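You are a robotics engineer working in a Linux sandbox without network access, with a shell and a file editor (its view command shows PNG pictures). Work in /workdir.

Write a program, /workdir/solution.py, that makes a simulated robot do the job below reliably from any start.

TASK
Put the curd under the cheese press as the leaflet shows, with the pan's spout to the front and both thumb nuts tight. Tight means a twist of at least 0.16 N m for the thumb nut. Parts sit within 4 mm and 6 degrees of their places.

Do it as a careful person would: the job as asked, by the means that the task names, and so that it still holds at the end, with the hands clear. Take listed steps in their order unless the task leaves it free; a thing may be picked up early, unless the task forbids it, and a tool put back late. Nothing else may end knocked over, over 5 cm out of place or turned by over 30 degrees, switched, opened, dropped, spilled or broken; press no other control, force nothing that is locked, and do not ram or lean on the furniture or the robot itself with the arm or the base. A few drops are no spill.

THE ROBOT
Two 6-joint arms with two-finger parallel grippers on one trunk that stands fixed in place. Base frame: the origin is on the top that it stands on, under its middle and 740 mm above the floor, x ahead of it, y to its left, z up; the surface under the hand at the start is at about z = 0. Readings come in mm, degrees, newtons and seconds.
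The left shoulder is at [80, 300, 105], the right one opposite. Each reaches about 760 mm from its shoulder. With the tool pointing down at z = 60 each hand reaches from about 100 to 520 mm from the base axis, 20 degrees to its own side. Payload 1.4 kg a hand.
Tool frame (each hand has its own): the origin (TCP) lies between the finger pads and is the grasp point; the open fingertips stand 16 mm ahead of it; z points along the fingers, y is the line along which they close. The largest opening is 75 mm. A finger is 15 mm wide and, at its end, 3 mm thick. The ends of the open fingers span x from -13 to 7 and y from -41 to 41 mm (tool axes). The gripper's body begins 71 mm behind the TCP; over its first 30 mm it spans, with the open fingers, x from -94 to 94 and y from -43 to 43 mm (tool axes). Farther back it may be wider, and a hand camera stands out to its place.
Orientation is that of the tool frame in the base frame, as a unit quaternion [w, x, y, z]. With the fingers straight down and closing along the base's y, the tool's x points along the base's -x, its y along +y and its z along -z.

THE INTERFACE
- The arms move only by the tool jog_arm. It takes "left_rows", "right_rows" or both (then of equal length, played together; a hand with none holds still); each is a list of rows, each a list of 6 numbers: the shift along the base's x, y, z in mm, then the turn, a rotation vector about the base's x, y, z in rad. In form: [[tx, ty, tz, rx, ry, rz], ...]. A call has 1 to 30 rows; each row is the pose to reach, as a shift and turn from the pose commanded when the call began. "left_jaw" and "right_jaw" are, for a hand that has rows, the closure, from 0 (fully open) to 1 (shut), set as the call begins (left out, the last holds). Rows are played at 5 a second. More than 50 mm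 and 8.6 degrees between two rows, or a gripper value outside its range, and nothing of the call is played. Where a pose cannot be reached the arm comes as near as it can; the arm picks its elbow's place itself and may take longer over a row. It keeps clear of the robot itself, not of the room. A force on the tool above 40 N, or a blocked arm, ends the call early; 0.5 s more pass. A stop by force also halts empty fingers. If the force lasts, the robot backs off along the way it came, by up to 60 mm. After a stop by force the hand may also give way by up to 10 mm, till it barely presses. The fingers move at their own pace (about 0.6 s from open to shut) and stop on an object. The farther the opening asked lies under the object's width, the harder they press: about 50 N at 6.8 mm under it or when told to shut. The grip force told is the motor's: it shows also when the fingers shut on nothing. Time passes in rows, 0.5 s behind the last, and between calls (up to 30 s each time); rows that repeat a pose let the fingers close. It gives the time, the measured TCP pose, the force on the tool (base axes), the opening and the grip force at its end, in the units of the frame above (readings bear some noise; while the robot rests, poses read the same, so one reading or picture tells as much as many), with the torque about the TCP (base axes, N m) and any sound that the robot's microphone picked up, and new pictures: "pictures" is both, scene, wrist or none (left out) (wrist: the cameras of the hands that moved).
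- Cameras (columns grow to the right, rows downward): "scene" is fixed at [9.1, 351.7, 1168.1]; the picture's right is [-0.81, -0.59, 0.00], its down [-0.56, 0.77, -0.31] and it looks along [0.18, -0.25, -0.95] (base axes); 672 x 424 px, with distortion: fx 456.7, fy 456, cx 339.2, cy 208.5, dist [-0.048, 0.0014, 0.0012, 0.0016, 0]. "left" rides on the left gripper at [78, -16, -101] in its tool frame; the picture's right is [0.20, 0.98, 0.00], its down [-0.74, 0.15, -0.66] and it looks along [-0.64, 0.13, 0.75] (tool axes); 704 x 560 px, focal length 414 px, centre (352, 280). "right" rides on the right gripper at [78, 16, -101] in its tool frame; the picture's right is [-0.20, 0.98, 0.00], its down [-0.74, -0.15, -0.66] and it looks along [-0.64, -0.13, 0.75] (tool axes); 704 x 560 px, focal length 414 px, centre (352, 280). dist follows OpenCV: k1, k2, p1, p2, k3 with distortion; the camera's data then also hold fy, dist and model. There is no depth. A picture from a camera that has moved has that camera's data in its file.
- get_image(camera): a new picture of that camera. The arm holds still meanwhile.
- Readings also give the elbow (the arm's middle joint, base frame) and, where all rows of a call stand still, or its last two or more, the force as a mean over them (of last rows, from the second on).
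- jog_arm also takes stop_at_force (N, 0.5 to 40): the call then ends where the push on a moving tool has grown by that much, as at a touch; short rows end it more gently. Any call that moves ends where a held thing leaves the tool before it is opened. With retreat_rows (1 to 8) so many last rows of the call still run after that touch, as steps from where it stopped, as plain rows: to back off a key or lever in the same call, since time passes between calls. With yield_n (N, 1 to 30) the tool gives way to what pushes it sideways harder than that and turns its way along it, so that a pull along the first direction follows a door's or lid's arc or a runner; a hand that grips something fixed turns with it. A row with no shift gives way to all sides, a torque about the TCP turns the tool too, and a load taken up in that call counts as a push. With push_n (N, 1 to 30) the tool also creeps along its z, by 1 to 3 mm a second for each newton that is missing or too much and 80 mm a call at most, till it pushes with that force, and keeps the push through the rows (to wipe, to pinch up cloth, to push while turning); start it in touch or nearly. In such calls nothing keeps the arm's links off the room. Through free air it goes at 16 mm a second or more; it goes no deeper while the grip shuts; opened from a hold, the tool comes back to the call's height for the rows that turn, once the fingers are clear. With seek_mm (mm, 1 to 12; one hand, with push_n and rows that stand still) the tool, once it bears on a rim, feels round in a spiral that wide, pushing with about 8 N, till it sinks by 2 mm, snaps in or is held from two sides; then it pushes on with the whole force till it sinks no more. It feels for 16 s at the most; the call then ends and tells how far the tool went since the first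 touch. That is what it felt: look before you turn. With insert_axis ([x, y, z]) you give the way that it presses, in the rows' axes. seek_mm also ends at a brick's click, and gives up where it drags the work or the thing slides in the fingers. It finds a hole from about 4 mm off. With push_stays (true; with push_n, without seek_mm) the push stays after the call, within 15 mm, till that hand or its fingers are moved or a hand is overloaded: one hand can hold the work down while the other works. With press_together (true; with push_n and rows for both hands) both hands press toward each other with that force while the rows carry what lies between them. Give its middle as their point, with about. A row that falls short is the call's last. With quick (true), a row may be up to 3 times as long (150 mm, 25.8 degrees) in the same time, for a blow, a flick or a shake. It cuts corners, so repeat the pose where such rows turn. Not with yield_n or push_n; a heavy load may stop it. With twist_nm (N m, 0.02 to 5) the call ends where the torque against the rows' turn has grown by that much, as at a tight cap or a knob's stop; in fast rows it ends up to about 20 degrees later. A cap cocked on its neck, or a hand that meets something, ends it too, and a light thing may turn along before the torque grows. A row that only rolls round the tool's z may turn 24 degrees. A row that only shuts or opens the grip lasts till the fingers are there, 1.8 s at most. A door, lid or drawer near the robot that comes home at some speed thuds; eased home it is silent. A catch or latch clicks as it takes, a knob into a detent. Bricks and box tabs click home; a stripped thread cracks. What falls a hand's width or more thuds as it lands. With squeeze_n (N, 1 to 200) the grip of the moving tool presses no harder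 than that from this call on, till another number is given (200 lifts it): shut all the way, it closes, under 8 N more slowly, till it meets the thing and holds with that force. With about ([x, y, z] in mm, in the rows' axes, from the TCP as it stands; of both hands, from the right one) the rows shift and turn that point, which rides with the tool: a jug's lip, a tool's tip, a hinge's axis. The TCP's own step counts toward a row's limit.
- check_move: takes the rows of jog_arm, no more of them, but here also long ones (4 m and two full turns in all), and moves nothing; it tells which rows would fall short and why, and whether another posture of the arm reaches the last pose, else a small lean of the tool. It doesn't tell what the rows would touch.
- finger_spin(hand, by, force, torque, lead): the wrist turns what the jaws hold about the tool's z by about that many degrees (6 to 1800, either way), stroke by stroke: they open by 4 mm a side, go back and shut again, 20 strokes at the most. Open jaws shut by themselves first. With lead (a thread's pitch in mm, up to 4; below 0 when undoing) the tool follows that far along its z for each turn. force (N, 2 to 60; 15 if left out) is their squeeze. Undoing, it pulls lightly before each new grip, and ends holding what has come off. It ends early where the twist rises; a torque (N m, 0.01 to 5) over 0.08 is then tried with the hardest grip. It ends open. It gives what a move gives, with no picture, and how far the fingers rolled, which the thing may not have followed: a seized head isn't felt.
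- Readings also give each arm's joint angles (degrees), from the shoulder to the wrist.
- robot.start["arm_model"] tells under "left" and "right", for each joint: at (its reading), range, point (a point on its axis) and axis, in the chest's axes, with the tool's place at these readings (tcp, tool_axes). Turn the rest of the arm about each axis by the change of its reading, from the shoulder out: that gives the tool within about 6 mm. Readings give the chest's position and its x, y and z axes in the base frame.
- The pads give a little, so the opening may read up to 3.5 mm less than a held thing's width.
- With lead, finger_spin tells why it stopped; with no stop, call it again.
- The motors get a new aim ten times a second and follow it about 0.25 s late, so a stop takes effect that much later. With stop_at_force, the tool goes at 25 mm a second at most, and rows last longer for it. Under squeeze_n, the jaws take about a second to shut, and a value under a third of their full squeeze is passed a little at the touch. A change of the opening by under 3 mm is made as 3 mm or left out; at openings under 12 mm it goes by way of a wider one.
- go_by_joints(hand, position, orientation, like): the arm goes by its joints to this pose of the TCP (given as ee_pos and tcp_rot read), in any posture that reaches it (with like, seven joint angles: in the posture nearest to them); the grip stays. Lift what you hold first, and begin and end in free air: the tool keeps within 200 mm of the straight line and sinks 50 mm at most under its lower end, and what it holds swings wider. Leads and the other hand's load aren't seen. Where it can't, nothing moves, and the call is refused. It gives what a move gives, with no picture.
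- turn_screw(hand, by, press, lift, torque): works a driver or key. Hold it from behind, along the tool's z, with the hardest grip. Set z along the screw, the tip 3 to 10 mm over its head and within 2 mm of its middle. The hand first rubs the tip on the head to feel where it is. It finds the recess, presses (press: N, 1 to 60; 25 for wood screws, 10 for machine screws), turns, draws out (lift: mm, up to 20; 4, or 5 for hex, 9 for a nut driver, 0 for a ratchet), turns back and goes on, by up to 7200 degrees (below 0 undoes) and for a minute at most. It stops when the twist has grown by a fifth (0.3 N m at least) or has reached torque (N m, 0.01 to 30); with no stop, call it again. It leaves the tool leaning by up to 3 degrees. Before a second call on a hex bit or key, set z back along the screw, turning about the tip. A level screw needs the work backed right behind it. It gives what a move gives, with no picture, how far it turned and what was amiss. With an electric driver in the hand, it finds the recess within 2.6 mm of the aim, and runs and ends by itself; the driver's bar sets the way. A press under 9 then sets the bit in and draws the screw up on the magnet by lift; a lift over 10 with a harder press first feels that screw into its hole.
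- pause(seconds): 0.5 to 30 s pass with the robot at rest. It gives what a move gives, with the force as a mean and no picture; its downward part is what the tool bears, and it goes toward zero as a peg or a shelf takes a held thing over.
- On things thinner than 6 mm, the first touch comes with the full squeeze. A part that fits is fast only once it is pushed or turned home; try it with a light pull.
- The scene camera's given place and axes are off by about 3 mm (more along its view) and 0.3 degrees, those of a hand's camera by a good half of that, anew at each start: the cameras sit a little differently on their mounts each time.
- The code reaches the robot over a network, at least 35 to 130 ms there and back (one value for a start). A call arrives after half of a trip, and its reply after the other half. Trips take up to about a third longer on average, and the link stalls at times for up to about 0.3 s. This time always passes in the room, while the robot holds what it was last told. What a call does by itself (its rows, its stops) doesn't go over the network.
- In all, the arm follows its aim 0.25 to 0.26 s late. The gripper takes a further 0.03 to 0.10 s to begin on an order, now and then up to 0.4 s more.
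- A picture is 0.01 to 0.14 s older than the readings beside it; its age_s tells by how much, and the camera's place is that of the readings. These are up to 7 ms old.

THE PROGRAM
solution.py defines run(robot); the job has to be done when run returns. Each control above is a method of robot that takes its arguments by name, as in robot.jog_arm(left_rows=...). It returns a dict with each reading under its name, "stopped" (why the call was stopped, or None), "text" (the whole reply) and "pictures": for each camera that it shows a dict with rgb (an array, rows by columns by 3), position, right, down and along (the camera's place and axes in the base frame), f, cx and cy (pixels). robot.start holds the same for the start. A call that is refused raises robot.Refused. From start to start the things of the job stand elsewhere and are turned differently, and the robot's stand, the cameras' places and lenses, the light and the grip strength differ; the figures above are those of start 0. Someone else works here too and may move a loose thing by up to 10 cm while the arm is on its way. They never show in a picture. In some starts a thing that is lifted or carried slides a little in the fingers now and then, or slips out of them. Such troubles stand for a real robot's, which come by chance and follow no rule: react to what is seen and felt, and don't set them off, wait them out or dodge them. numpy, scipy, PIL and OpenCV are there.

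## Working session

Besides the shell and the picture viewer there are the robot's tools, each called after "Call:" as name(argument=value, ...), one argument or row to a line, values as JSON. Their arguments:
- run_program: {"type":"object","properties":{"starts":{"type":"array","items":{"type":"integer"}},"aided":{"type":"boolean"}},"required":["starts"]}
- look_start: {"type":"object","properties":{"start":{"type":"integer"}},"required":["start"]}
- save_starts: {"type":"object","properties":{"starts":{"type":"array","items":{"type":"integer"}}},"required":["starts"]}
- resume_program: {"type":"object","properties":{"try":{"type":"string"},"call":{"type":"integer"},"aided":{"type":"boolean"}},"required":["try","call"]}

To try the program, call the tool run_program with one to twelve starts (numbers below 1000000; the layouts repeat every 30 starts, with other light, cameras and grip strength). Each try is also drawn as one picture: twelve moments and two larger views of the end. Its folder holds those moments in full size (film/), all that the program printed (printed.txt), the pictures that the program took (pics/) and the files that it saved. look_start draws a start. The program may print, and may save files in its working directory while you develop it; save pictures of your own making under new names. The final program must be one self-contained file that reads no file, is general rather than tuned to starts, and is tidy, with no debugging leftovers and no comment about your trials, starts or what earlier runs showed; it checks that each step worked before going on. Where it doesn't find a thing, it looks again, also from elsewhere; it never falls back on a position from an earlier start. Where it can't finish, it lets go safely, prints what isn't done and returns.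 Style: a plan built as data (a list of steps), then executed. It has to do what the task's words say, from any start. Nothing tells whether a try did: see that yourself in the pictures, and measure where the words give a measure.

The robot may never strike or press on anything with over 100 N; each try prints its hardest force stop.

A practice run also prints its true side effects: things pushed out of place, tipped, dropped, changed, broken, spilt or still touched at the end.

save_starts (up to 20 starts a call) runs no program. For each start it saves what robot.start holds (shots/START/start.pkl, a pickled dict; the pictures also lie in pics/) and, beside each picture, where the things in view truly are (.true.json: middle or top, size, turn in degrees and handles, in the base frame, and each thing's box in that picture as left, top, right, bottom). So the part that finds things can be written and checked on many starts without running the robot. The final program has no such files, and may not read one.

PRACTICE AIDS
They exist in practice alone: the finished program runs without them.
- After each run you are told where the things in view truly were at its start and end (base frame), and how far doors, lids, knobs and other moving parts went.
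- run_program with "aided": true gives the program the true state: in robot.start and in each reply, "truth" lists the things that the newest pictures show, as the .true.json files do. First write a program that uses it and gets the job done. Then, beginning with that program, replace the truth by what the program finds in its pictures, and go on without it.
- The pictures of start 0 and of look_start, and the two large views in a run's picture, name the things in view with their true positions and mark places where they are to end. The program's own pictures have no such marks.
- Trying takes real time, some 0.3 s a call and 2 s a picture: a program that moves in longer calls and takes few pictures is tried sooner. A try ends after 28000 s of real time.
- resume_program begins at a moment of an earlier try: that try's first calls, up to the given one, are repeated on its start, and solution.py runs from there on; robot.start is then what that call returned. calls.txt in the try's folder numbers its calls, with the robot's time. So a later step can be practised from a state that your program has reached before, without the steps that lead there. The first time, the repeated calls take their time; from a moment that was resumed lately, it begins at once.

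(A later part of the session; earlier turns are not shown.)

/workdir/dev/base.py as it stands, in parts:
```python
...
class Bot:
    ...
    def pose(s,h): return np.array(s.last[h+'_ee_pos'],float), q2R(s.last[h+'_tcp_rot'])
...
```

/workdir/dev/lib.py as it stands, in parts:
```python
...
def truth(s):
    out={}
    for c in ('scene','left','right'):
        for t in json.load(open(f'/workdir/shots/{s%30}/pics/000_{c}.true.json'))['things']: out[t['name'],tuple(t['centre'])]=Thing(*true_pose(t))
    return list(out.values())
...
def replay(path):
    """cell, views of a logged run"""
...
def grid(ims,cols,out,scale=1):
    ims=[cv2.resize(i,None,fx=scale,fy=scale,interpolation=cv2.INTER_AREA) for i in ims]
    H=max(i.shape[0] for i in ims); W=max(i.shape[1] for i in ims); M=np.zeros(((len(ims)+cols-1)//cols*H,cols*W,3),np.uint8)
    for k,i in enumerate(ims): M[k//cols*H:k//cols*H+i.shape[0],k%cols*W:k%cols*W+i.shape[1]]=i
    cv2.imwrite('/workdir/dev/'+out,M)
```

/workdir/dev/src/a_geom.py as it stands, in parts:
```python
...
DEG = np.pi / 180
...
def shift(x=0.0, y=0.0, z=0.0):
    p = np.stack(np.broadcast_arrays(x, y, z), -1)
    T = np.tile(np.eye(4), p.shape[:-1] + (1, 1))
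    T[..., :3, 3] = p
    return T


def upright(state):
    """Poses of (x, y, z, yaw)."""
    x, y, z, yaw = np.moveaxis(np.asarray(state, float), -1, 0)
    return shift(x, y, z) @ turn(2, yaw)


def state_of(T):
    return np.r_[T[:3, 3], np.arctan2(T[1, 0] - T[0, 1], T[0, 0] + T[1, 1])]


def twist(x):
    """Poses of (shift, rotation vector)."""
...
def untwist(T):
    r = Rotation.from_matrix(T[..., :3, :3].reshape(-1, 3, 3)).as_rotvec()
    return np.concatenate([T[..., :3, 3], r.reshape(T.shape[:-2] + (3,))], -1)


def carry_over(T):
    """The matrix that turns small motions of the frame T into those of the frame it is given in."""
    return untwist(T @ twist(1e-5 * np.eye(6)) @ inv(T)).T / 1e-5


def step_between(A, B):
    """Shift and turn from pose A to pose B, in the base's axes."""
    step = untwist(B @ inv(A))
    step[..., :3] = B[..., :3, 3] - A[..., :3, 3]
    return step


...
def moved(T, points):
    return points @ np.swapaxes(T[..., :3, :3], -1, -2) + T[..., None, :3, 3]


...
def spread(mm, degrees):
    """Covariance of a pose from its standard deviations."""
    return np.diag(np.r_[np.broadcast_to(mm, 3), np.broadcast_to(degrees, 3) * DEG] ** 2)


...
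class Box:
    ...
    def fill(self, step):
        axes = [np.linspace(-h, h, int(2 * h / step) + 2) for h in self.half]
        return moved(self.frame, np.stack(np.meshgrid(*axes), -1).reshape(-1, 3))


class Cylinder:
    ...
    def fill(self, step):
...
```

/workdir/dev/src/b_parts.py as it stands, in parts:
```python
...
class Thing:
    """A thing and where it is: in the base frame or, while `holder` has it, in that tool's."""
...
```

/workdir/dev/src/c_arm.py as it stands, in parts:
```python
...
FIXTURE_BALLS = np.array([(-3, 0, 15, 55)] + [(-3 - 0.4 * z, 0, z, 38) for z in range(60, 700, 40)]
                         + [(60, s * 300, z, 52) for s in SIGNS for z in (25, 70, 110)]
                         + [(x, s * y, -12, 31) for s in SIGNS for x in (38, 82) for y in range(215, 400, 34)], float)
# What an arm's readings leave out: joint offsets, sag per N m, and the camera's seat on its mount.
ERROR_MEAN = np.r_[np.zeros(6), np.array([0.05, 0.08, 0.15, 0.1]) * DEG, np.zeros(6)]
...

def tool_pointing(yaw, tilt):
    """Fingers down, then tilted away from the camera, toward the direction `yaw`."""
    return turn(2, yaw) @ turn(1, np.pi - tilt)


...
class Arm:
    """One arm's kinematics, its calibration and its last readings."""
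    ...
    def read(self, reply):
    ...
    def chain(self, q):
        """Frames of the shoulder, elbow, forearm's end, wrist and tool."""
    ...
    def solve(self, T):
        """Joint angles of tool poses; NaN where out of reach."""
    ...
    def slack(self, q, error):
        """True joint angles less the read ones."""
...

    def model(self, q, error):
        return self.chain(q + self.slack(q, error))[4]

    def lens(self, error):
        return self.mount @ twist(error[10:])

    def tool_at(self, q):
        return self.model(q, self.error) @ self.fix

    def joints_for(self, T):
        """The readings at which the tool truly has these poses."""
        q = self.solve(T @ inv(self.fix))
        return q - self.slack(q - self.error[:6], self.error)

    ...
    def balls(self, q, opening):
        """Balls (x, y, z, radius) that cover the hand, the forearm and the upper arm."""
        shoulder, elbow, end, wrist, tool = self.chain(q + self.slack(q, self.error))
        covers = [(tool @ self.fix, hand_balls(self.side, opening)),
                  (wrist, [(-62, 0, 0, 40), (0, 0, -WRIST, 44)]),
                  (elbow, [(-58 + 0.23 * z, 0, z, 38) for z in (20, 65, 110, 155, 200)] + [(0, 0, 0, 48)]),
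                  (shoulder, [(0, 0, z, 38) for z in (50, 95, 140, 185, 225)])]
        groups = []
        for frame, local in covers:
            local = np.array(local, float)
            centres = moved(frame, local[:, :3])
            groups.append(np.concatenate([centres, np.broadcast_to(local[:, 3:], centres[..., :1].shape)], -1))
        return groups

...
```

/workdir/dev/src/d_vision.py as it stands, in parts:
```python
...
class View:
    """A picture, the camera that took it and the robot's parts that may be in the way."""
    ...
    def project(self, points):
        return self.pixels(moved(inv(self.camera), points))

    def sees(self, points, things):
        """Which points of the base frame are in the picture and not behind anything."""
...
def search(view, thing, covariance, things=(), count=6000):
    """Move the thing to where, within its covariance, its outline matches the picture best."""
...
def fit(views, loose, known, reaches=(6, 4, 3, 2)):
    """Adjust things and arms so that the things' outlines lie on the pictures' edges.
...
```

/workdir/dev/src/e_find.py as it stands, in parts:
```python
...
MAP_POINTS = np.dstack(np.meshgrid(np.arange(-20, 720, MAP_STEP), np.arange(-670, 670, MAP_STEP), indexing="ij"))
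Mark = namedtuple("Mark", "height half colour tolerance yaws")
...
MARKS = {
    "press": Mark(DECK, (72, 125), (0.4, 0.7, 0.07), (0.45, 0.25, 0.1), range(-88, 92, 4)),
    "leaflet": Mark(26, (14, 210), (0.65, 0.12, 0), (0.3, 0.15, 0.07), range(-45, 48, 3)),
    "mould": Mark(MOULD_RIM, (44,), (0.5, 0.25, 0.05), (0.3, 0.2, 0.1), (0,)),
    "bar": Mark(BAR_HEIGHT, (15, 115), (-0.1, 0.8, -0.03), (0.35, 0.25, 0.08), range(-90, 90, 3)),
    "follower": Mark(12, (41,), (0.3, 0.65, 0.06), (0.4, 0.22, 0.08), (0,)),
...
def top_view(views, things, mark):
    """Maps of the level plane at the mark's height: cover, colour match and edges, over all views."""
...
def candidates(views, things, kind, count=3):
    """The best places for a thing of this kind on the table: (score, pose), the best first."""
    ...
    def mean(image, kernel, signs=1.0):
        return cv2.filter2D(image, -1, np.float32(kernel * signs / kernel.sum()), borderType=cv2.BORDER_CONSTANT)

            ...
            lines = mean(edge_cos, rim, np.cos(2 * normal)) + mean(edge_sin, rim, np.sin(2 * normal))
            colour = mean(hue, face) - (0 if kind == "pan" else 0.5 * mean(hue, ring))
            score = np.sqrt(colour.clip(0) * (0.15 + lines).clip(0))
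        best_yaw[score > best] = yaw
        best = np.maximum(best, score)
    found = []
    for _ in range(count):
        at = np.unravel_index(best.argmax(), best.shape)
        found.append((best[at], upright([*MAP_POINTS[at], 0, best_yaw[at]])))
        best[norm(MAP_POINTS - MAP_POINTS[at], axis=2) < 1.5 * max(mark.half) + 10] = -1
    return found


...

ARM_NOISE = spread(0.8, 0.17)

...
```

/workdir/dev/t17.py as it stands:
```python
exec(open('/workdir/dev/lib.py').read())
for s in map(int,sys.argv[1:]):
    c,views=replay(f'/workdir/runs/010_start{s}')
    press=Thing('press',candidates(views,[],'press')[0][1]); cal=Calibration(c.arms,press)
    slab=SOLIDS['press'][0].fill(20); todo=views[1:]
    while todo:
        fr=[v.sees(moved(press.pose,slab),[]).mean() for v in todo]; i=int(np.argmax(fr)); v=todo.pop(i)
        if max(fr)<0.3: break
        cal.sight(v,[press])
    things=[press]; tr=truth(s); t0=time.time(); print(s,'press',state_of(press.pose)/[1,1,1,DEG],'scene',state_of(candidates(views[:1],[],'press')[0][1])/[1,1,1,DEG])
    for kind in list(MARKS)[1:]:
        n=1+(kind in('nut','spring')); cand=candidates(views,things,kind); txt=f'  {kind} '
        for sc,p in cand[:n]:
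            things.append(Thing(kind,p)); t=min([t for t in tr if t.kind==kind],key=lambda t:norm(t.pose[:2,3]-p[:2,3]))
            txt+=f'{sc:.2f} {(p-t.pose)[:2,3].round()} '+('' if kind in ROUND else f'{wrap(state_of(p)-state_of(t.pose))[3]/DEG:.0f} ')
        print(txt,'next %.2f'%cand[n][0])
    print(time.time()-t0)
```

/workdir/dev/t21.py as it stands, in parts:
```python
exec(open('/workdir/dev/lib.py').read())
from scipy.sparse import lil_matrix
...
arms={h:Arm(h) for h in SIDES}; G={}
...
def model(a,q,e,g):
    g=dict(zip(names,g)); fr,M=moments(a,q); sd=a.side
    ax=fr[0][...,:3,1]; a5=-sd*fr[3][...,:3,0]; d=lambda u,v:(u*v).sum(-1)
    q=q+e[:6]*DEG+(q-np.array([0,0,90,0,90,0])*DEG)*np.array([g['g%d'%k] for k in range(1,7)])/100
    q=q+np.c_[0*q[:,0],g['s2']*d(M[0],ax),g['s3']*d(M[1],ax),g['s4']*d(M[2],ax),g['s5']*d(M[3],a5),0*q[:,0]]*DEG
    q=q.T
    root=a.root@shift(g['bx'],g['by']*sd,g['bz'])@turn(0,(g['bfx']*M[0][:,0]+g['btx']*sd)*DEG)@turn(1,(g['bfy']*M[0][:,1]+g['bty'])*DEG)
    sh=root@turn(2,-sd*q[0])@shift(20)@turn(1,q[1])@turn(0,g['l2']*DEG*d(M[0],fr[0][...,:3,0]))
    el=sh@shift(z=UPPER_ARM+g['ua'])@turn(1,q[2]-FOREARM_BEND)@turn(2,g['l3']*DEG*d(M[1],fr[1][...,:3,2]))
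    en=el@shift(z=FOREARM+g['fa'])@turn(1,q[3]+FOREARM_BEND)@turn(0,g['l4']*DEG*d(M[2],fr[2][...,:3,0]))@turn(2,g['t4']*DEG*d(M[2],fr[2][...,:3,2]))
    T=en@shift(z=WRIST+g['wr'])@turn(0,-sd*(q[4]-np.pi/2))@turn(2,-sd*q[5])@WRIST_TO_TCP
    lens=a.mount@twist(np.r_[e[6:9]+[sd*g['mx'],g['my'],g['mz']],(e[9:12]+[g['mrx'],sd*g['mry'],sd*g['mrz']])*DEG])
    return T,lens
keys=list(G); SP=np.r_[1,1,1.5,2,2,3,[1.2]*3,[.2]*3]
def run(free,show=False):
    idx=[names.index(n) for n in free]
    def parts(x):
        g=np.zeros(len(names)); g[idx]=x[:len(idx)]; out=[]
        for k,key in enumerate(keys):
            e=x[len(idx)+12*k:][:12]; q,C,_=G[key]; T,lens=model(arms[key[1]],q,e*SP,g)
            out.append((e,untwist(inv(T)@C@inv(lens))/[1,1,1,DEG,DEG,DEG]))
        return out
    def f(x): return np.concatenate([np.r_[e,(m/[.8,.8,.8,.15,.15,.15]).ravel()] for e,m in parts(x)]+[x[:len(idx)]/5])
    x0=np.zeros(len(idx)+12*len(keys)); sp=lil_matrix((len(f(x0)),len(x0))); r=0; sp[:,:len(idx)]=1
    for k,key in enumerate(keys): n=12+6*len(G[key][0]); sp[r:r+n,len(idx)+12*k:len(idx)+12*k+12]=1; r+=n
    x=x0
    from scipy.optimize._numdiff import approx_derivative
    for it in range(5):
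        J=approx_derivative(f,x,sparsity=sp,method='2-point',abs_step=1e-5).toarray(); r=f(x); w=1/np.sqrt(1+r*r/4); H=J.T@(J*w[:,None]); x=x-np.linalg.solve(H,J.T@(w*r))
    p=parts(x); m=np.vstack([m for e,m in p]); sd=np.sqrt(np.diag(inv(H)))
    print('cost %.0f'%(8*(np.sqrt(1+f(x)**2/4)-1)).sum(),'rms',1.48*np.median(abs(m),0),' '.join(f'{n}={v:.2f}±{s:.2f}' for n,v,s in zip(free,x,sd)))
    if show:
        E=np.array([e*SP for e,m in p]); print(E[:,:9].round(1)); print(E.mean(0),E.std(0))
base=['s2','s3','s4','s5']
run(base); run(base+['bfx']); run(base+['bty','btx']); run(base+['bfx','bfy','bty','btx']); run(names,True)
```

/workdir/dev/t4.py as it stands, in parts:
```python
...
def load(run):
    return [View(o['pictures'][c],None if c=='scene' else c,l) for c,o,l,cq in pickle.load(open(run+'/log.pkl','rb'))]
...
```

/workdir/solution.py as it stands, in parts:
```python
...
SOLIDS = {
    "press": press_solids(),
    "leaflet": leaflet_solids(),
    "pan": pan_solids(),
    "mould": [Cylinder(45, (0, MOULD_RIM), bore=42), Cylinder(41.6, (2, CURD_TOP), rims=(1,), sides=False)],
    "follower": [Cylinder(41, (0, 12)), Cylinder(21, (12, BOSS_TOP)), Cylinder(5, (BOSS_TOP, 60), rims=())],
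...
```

```bash
cd /workdir/dev; python - <<'E'
s=open('t21.py').read()
s=s.replace("root=a.root@shift(","root=a.root@twist(np.r_[e[12:15],e[15:17]*DEG,0])@shift(").replace("[.2]*3]","[.2]*3,10,10,10,1,1]").replace("12*k:][:12]","17*k:][:17]").replace("12*len(keys)","17*len(keys)").replace("n=12+6*","n=17+6*").replace("12*k:len(idx)+12*k+12","17*k:len(idx)+17*k+17").replace("[.8,.8,.8,.15,.15,.15]","[.5,.5,.5,.1,.1,.1]").replace("np.r_[1,1,1.5,","np.r_[2,1,1.5,")
s=s[:s.index("run(base);")]+"run(base); run(base+['bty','btx'],True); run(names)\n"
s=s.replace("print(E[:,:9].round(1));","""[print(key,e[:6].round(1),e[6:9].round(1),e[12:].round(1),step_between(arms[key[1]].chain(Q)[4],model(arms[key[1]],Q,e,g)[0]).mean(0)[:3].round(1)) for key,e in zip(keys,E)];""")
s=s.replace("        E=np.array([e*SP","        g=np.zeros(len(names)); g[idx]=x[:len(idx)]; Q=np.array([[j,26,75,79,90,0] for j in (0,15,30)])*DEG\n        E=np.array([e*SP")
open('t21.py','w').write(s)
E
python t21.py
```

```text
cost 619 rms [0.33 0.3  0.33 0.07 0.07 0.08] s2=0.05±0.01 s3=0.11±0.04 s4=0.20±0.10 s5=0.63±0.08
cost 599 rms [0.32 0.3  0.33 0.06 0.07 0.08] s2=0.05±0.01 s3=0.11±0.04 s4=0.21±0.10 s5=0.64±0.08 bty=-1.03±0.23 btx=0.20±0.23
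(0, 'left') [-0.1  0.3 -0.9 -0.1 -0.6 -2.2] [0.4 0.9 0.5] [-1.7 -0.3 -3.4 -0.   0.1] [ 0.2 -0.5 -1.2]
(0, 'right') [-0.1  0.4 -0.1 -1.4 -1.2  3.1] [-1.4  0.4  0.9] [-4.8 -4.3 -0.  -0.1 -0. ] [-2.   1.5 -1.6]
(1, 'left') [0.1 0.2 0.3 0.4 0.6 1.1] [ 0.2 -0.3 -0.6] [ 4.4  1.  -0.8 -0.1  0.1] [-0.2  2.8 -1.9]
(1, 'right') [ 0.2  0.1 -0.7 -1.5  1.4 -1.8] [ 0.4  1.4 -2.7] [-6.5  4.3 -2.2  0.2  0.4] [ 1.2  1.9 -2. ]
(2, 'left') [-0.3  0.8  0.  -0.6 -0.7  1. ] [-0.2  1.1 -0.3] [-0.4  2.3  0.3  0.1 -0.5] [-0.5  0.9 -1.1]
(2, 'right') [-1.   0.4  0.1 -0.8 -2.9  1.3] [0.3 0.7 1.3] [ 0.5 -3.5 -3.6 -0.2 -0.3] [ 0.6  0.2 -4.3]
(3, 'left') [-0.8 -0.   0.1 -0.4 -2.4  1. ] [-1.6  1.1 -1.8] [-0.1  3.7 -0.   0.3  0.2] [-1.6  1.  -1. ]
(3, 'right') [-0.3  0.1  0.8  1.1 -1.  -0.2] [-0.4  0.   0.2] [ 8.  -1.4 -0.6  0.  -0.1] [-1.7 -3.  -1. ]
(4, 'left') [-0.1  0.   0.8  2.1 -0.4  0.3] [-0.  -0.  -0.9] [12.5  1.2 -1.6  0.  -0.1] [-0.8  3.9 -1.2]
(4, 'right') [-0.2  0.7 -0.5 -4.7 -0.7 -5. ] [ 1.  -1.4 -0.7] [-16.5   4.4   2.3   0.    0.1] [ 3.1  6.9 -1.8]
(5, 'right') [-0.5  0.7 -0.2 -0.  -1.6 -4.8] [ 0.2  0.8 -0.7] [-1.  -0.1  0.5  0.  -0.4] [-1.7 -2.   0.6]
(5, 'left') [-0.8 -0.   0.6  1.2 -2.7 -0.5] [ 1.4 -0.1  0.8] [ 8.4  2.6 -0.7  0.3  0.3] [-1.2  2.5 -2.2]
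(6, 'left') [ 0.3  0.4 -0.  -0.9  1.6  0.7] [-0.9 -0.5 -0.1] [-1.9 -2.2 -1.4 -0.3 -0.1] [ 0.4 -0.3 -2.2]
(6, 'right') [-0.3  0.6  0.2 -1.2 -1.3 -5.5] [-1.1 -0.7 -1.1] [-2.4  1.9 -1.3 -0.1 -0.5] [ 0.4  0.7 -2.6]
(7, 'right') [ 0.2  0.2 -0.7 -4.6  0.8 -2.2] [1.1 0.1 0. ] [-18.1   4.9  -1.9  -0.    0.3] [ 1.6  7.5 -3.8]
(7, 'left') [-0.4  0.2  0.7  0.3 -0.7  1.7] [-0.6  0.6  2.1] [ 5.3  1.4 -1.6  0.1 -0.1] [-0.6  1.8 -3.9]
(8, 'right') [-0.2  0.3  0.3 -0.6  0.5 -3.2] [2.4 0.1 0. ] [ 0.5  3.7 -3.   0.2 -0.3] [ 1.2 -1.  -3. ]
(8, 'left') [-0.4 -0.4  1.   3.9 -1.5 -1.5] [-0.6 -0.5 -3. ] [17.8  2.6 -2.  -0.2  0.4] [-3.4  7.3 -0.3]
(9, 'right') [ 0.3  0.  -1.  -6.  -0.2  2.8] [0.6 0.7 0.1] [-24.8  -5.1  -2.2  -0.1   0.8] [-0.2  6.6 -5.5]
(9, 'left') [ 0.4  0.2  0.4  1.8  2.  -0.5] [-0.2 -0.2 -0.9] [ 9.5 -3.1 -1.8 -0.1 -0.1] [ 0.3  3.3 -0.5]
[-0.2   0.26  0.06 -0.6  -0.55 -0.72  0.05  0.21 -0.35  0.02  0.02  0.01 -0.57  0.71 -1.25 -0.   -0.  ] [ 0.37  0.29  0.56  2.3   1.34  2.45  0.95  0.7   1.22  0.08  0.08  0.08 10.09  2.98  1.38  0.17  0.33]
cost 553 rms [0.35 0.27 0.25 0.07 0.07 0.08] bfx=0.10±0.23 bfy=0.06±0.23 btx=0.23±0.23 bty=-0.92±0.23 bx=-0.13±2.13 by=0.12±2.06 bz=0.23±2.51 s2=-0.14±0.26 s3=0.23±0.09 s4=0.18±0.17 s5=-1.75±1.79 l2=-0.34±0.31 l3=0.25±0.54 l4=1.59±1.61 t4=-0.09±0.31 ua=0.82±1.32 fa=1.18±1.01 wr=1.60±1.49 mx=1.13±1.41 my=-0.56±0.52 mz=0.55±0.66 mrx=0.02±0.05 mry=-0.47±0.43 mrz=0.43±0.49 g1=0.02±0.05 g2=1.16±0.89 g3=-0.64±0.46 g4=-0.75±0.37 g5=-0.63±0.50 g6=0.03±0.03
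```

```bash
cd /workdir/dev; python - <<'E'
s=open('src/c_arm.py').read()
a=s.index("# What an arm's readings"); b=s.index("def tool_pointing")
s=s[:a]+'''# What an arm's readings leave out: joint offsets (6), sag per N m (4), the camera's seat on its
# mount (6) and the shift and tilt of the arm's foot (5).
ERROR_MEAN = np.r_[np.array([0, 0.25, 0, 0, 0, 0, 0.05, 0.11, 0.2, 0.6]) * DEG, np.zeros(9), 0.2 * DEG, -DEG]
ERROR_SPREAD = np.r_[np.array([0.6, 0.5, 0.7, 2.6, 1.8, 3, 0.03, 0.06, 0.12, 0.25]) * DEG,
                     np.full(3, 1.3), np.full(3, 0.2 * DEG), 15, 8, 5, 0.35 * DEG, 0.35 * DEG]
WORKING_POSTURE = np.array([15, 26, 75, 79, 90, 0]) * DEG


'''+s[b:]
s=s.replace('''    def model(self, q, error):
        return self.chain(q + self.slack(q, error))[4]

    def lens(self, error):
        return self.mount @ twist(error[10:])
''','''    def foot(self, error):
        return self.root @ twist(np.r_[error[16:19], self.side * error[19], error[20], 0]) @ inv(self.root)

    def model(self, q, error):
        return self.foot(error) @ self.chain(q + self.slack(q, error))[4]

    def lens(self, error):
        return self.mount @ twist(error[10:16])
''')
s=s.replace("q = self.solve(T @ inv(self.fix))","q = self.solve(inv(self.foot(self.error)) @ T @ inv(self.fix))")
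s=s.replace("centres = moved(frame, local[:, :3])","centres = moved(self.foot(self.error) @ frame, local[:, :3])")
open('src/c_arm.py','w').write(s)
s=open('src/e_find.py').read()
a=s.index("ARM_NOISE =")
s=s[:a]+'''ARM_NOISE = spread(0.45, 0.1)
TCP_DOUBT = 4.0


class Calibration:
    """The press's place and both arms' errors, from the hand cameras' sightings of the press."""

    def __init__(self, arms, press):
        self.arms, self.press, self.sightings = arms, press, {arm: [] for arm in arms}
        self.start = np.r_[state_of(press.pose), ERROR_MEAN, ERROR_MEAN]
        self.spread = np.r_[12, 12, 1, 2.5 * DEG, ERROR_SPREAD, ERROR_SPREAD]
        self.x, self.covariance = np.zeros(len(self.start)), None
        self.update()

    def unpack(self, x):
        values = self.start + x * self.spread
        return upright(values[:4]), dict(zip(self.arms, np.split(values[4:], 2)))

    def misses(self, x, arm, joints, cameras):
        """From the modelled tool to the one that each camera pose, in the press's frame, implies."""
        press, errors = self.unpack(x)
        return untwist(inv(arm.model(joints, errors[arm])) @ press @ cameras @ inv(arm.lens(errors[arm])))

    def doubt(self, arm, q):
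        """Covariance of the tool's pose against the press, at these joint angles."""
        camera = inv(self.press.pose) @ arm.model(q, arm.error) @ arm.lens(arm.error)
        probes = self.x + 1e-4 * np.vstack([0 * self.x, np.eye(len(self.x))])
        misses = np.array([self.misses(x, arm, q, camera) for x in probes])
        slopes = (misses[1:] - misses[0]).T / 1e-4
        return slopes @ self.covariance @ slopes.T + ARM_NOISE

    def sight(self, view, things):
        """Measure the press in a picture and learn from it. Returns whether it was seen well."""
        arm, press, home = view.arm, self.press, self.press.pose
        arm.fix = np.eye(4)
        doubt, tool = self.doubt(arm, view.q), arm.tool_at(view.q)
        to_press = carry_over(inv(home) @ tool)
        search(view, press, to_press @ doubt @ to_press.T, things)
        arm.fix, press.pose = inv(tool) @ home @ inv(press.pose) @ tool, home
        shares, covariances = fit([view], {arm: (9 * doubt, np.eye(4))}, things)
        camera, arm.fix = inv(home) @ view.camera, np.eye(4)
        if shares[press] < 0.62:
            return False
        self.sightings[arm].append((view.q, camera, inv(np.linalg.cholesky(covariances[arm] + ARM_NOISE))))
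        self.update()
        return True

    def update(self):
        groups = {arm: [np.array(column) for column in zip(*rows)] for arm, rows in self.sightings.items() if rows}

        def residuals(x, trust):
            errors = self.unpack(x)[1]
            terms = [x] + [(arm.model(WORKING_POSTURE, errors[arm]) - arm.chain(WORKING_POSTURE)[4])[:3, 3]
                           / TCP_DOUBT for arm in self.arms]
            for arm, (joints, cameras, whiten) in groups.items():
                rows = np.einsum("nij,nj->ni", whiten, self.misses(x, arm, joints, cameras))
                terms.append((rows / (1 + (rows ** 2).sum(1, keepdims=True) / trust) ** 0.35).ravel())
            return np.concatenate(terms)

        for trust in (1e4, 20):
            result = least_squares(residuals, self.x, args=(trust,), ftol=1e-2, max_nfev=12)
            self.x = result.x
        self.covariance = inv(result.jac.T @ result.jac)
        self.press.pose, errors = self.unpack(self.x)
        for arm in self.arms:
            arm.error = errors[arm]


'''
open('src/e_find.py','w').write(s)
s=open('t17.py').read()
s=s.replace("        cal.sight(v,[press])\n","        cal.sight(v,[press]) or print('rej',views.index(v))\n").replace("c,views=replay","t1=time.time(); c,views=replay")
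s=s.replace("'scene',state_of(candidates(views[:1],[],'press')[0][1])/[1,1,1,DEG])","'chi',[round(((W@cal.misses(cal.x,a,q,C))**2).sum()) for a in c.arms for q,C,W in cal.sightings[a]],round(t0-t1))")
s=s.replace("        print(txt,'next %.2f'%cand[n][0])","        print(txt,'nx %.2f'%cand[n][0],end='')")
open('t17.py','w').write(s)
E
python t17.py 0 4 7 8 9
```

```text
0 press [296.4  -20.12   0.2   -0.08] chi [2, 2, 0, 1, 1, 0, 1, 1, 2, 0] 14
  leaflet 0.73 [-96.  -6.] 0  nx 0.25  mould 0.27 [-97. 405.]  nx 0.22  bar 0.88 [ 2. -1.] -180  nx 0.19  follower 0.88 [ 1. -1.]  nx 0.10  pan 0.55 [216.  26.] -118  nx 0.55  nut 0.88 [2. 1.] 0.87 [3. 0.]  nx 0.05  spring 0.69 [2. 0.] 0.67 [ 3. -1.]  nx 0.309.280736684799194
4 press [245.86  75.63   0.15   0.09] chi [1, 1, 1, 0, 0, 7, 6, 1, 1] 14
  leaflet 0.67 [-94.   0.] -1  nx 0.30  mould 0.74 [ 2. -3.]  nx 0.32  bar 0.81 [ 0. -3.] 0  nx 0.18  follower 0.87 [ 5. -2.]  nx 0.10  pan 0.76 [ 1. -3.] 1  nx 0.61  nut 0.79 [  0. -13.] 0.65 [ 4. -3.]  nx 0.07  spring 0.55 [ 4. -4.] 0.34 [-82. 498.]  nx 0.189.972231388092041
7 press [ 295.   -123.19    0.47   -0.15] chi [2, 1, 0, 0, 0, 1, 0, 1, 0] 13
  leaflet 0.71 [-96.  -3.] 2  nx 0.27  mould 0.78 [ 1. -3.]  nx 0.34  bar 0.86 [ 0. -3.] 179  nx 0.27  follower 0.40 [-4. -5.]  nx 0.22  pan 0.78 [ 2. -4.] 0  nx 0.53  nut 0.85 [ 2. -3.] 0.83 [ 2. -4.]  nx 0.09  spring 0.66 [ 2. -3.] 0.65 [ 0. -3.]  nx 0.199.212303161621094
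8 press [245.54  27.19   0.34  -0.22] chi [3, 3, 2, 3, 1, 2, 1, 1, 1, 1] 15
  leaflet 0.68 [-93.   4.] -1  nx 0.33  mould 0.74 [ 1. -3.]  nx 0.35  bar 0.88 [ 2. -1.] 180  nx 0.19  follower 0.93 [-1. -5.]  nx 0.18  pan 0.74 [ 2. -0.] 0  nx 0.57  nut 0.84 [3. 1.] 0.83 [ 2. -1.]  nx 0.20  spring 0.72 [ 1. -3.] 0.44 [2. 2.]  nx 0.399.928473711013794
9 press [294.7  -73.44   0.3   -0.07] chi [1, 1, 0, 0, 0, 2, 1, 1, 5] 15
  leaflet 0.74 [-98.  -6.] 1  nx 0.24  mould 0.69 [ 4. -4.]  nx 0.30  bar 0.41 [ 0. -1.] 2  nx 0.18  follower 0.43 [-5. -4.]  nx 0.10  pan 0.80 [ 1. -1.] -180  nx 0.54  nut 0.88 [ 1. -3.] 0.86 [ 0. -4.]  nx 0.09  spring 0.66 [-166. -100.] 0.65 [ 0. -2.]  nx 0.2210.85187029838562
```

```bash
cd /workdir/dev; python - <<'E'
s=open('src/e_find.py').read()
s=s.replace('"leaflet": Mark(26, (14, 210)','"leaflet": Mark(0, (14, 210)')
s=s.replace("found.append((best[at], upright([*MAP_POINTS[at], 0, best_yaw[at]])))","found.append((best[at], upright([*MAP_POINTS[at], 0, best_yaw[at]]) @ shift(82 * (kind == \"leaflet\"))))")
open('src/e_find.py','w').write(s)
E
cat >> lib.py <<'E'
import os
def calibrated(s,run='010'):
    c,views=replay(f'/workdir/runs/{run}_start{s}'); f=f'/tmp/cal_{run}_{s}.pkl'
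    if not os.path.exists(f):
        press=Thing('press',candidates(views,[],'press')[0][1]); cal=Calibration(c.arms,press)
        slab=SOLIDS['press'][0].fill(20); todo=views[1:]
        while todo:
            fr=[v.sees(moved(press.pose,slab),[]).mean() for v in todo]; i=int(np.argmax(fr)); v=todo.pop(i)
            if max(fr)<0.3: break
            cal.sight(v,[press])
        pickle.dump((press.pose,[a.error for a in c.arms]),open(f,'wb'))
    P,E=pickle.load(open(f,'rb'))
    for a,e in zip(c.arms,E): a.error=e
    return c,views,Thing('press',P)
E
cat > t22.py <<'E'
exec(open('/workdir/dev/lib.py').read())
ims=[]
for s,kind in ((4,'spring'),(4,'nut'),(7,'follower'),(9,'bar'),(0,'pan'),(8,'spring')):
    c,views,press=calibrated(s); order=list(MARKS)
    things=[press]+[t for t in truth(s) if order.index(t.kind)<order.index(kind)]
    cov,hue,edge,ec,es=top_view(views,things,MARKS[kind])
    im=(np.dstack([cov*.5,hue*.7,edge])*255).clip(0,255).astype(np.uint8)[::-1,::-1].copy(); ims.append(im)
grid(ims,2,'v.png',1.3)
E
python t22.py
```

```text
(no output)
```

View /workdir/dev/v.png

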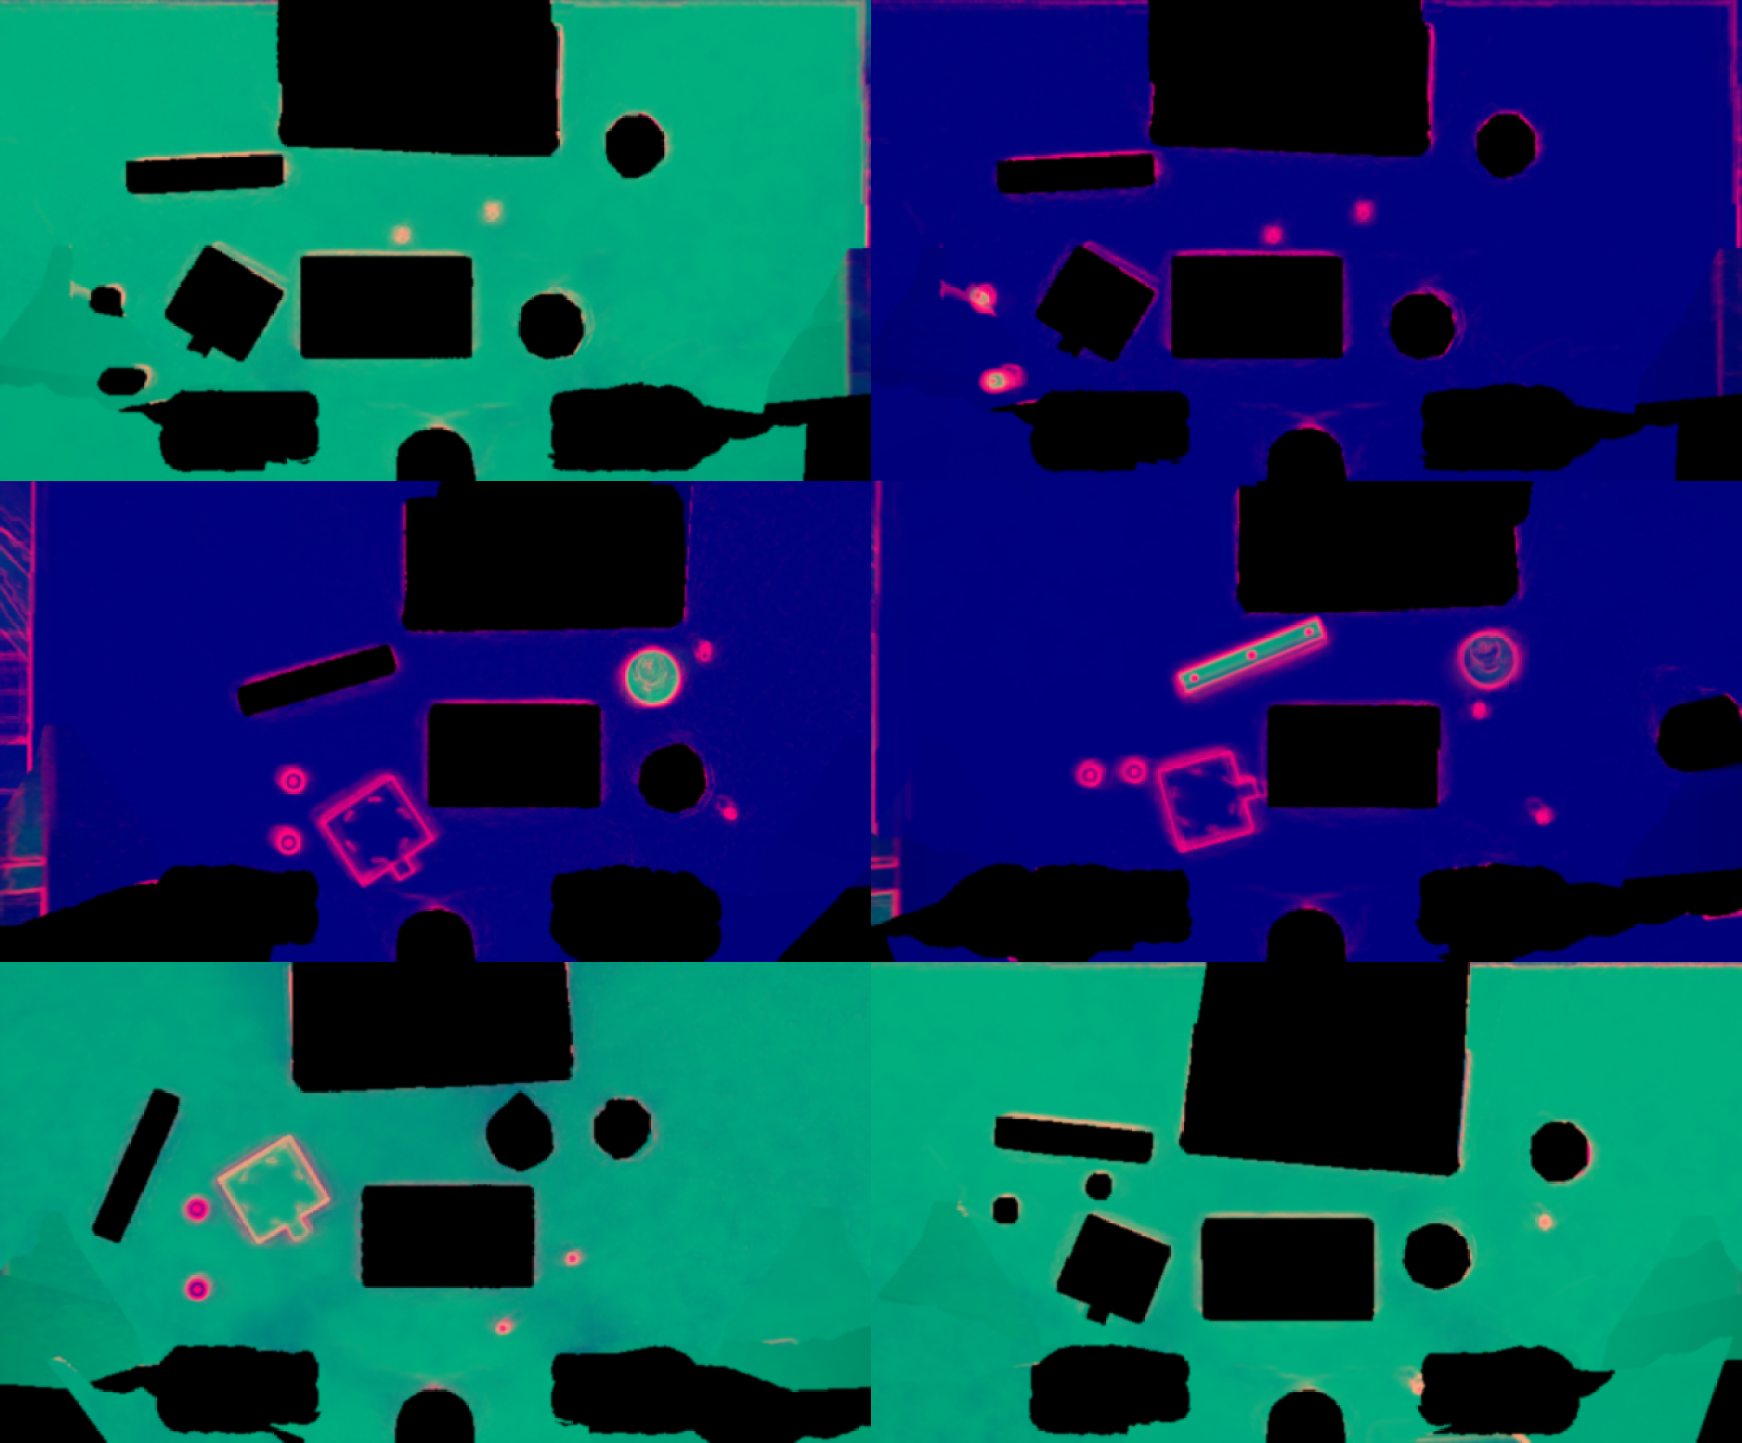

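```bash
cd /workdir/dev; cat > t23.py <<'E'
exec(open('/workdir/dev/lib.py').read())
ims=[]; crops=[]
log=pickle.load(open('/workdir/runs/007_start0/log.pkl','rb'))
for cam,o,last,_ in log[15:18]:
    a=Arm(cam); a.read(last); v=View(o['pictures'][cam],a,FIXTURE_BALLS); u=v.project(np.array([[262,-212,15.]]))[0].astype(int); crops.append(v.rgb[max(u[1]-80,0):u[1]+80,u[0]-80:u[0]+80])
for s,i in ((0,13),(3,11),(4,6),(8,10),(7,9)):
    c,views,press=calibrated(s); best=None
    for v in views[1:]:
        for t in truth(s):
            p=t.pose[None,:3,3]+[0,0,15]
            if t.kind=='spring' and v.sees(p,[press])[0]:
                u=v.project(p)[0].astype(int); d=norm(v.camera[:3,3]-p)
                if min(u)>40 and u[0]<660 and (best is None or d<best[0]): best=(d,v.rgb[u[1]-40:u[1]+40,u[0]-40:u[0]+40])
    crops.append(best[1])
for cr in crops: ims.append(cv2.resize(cr[...,::-1],(400,400),interpolation=cv2.INTER_CUBIC))
grid(ims,4,'v.png')
E
python t23.py
```

```text
(no output)
```

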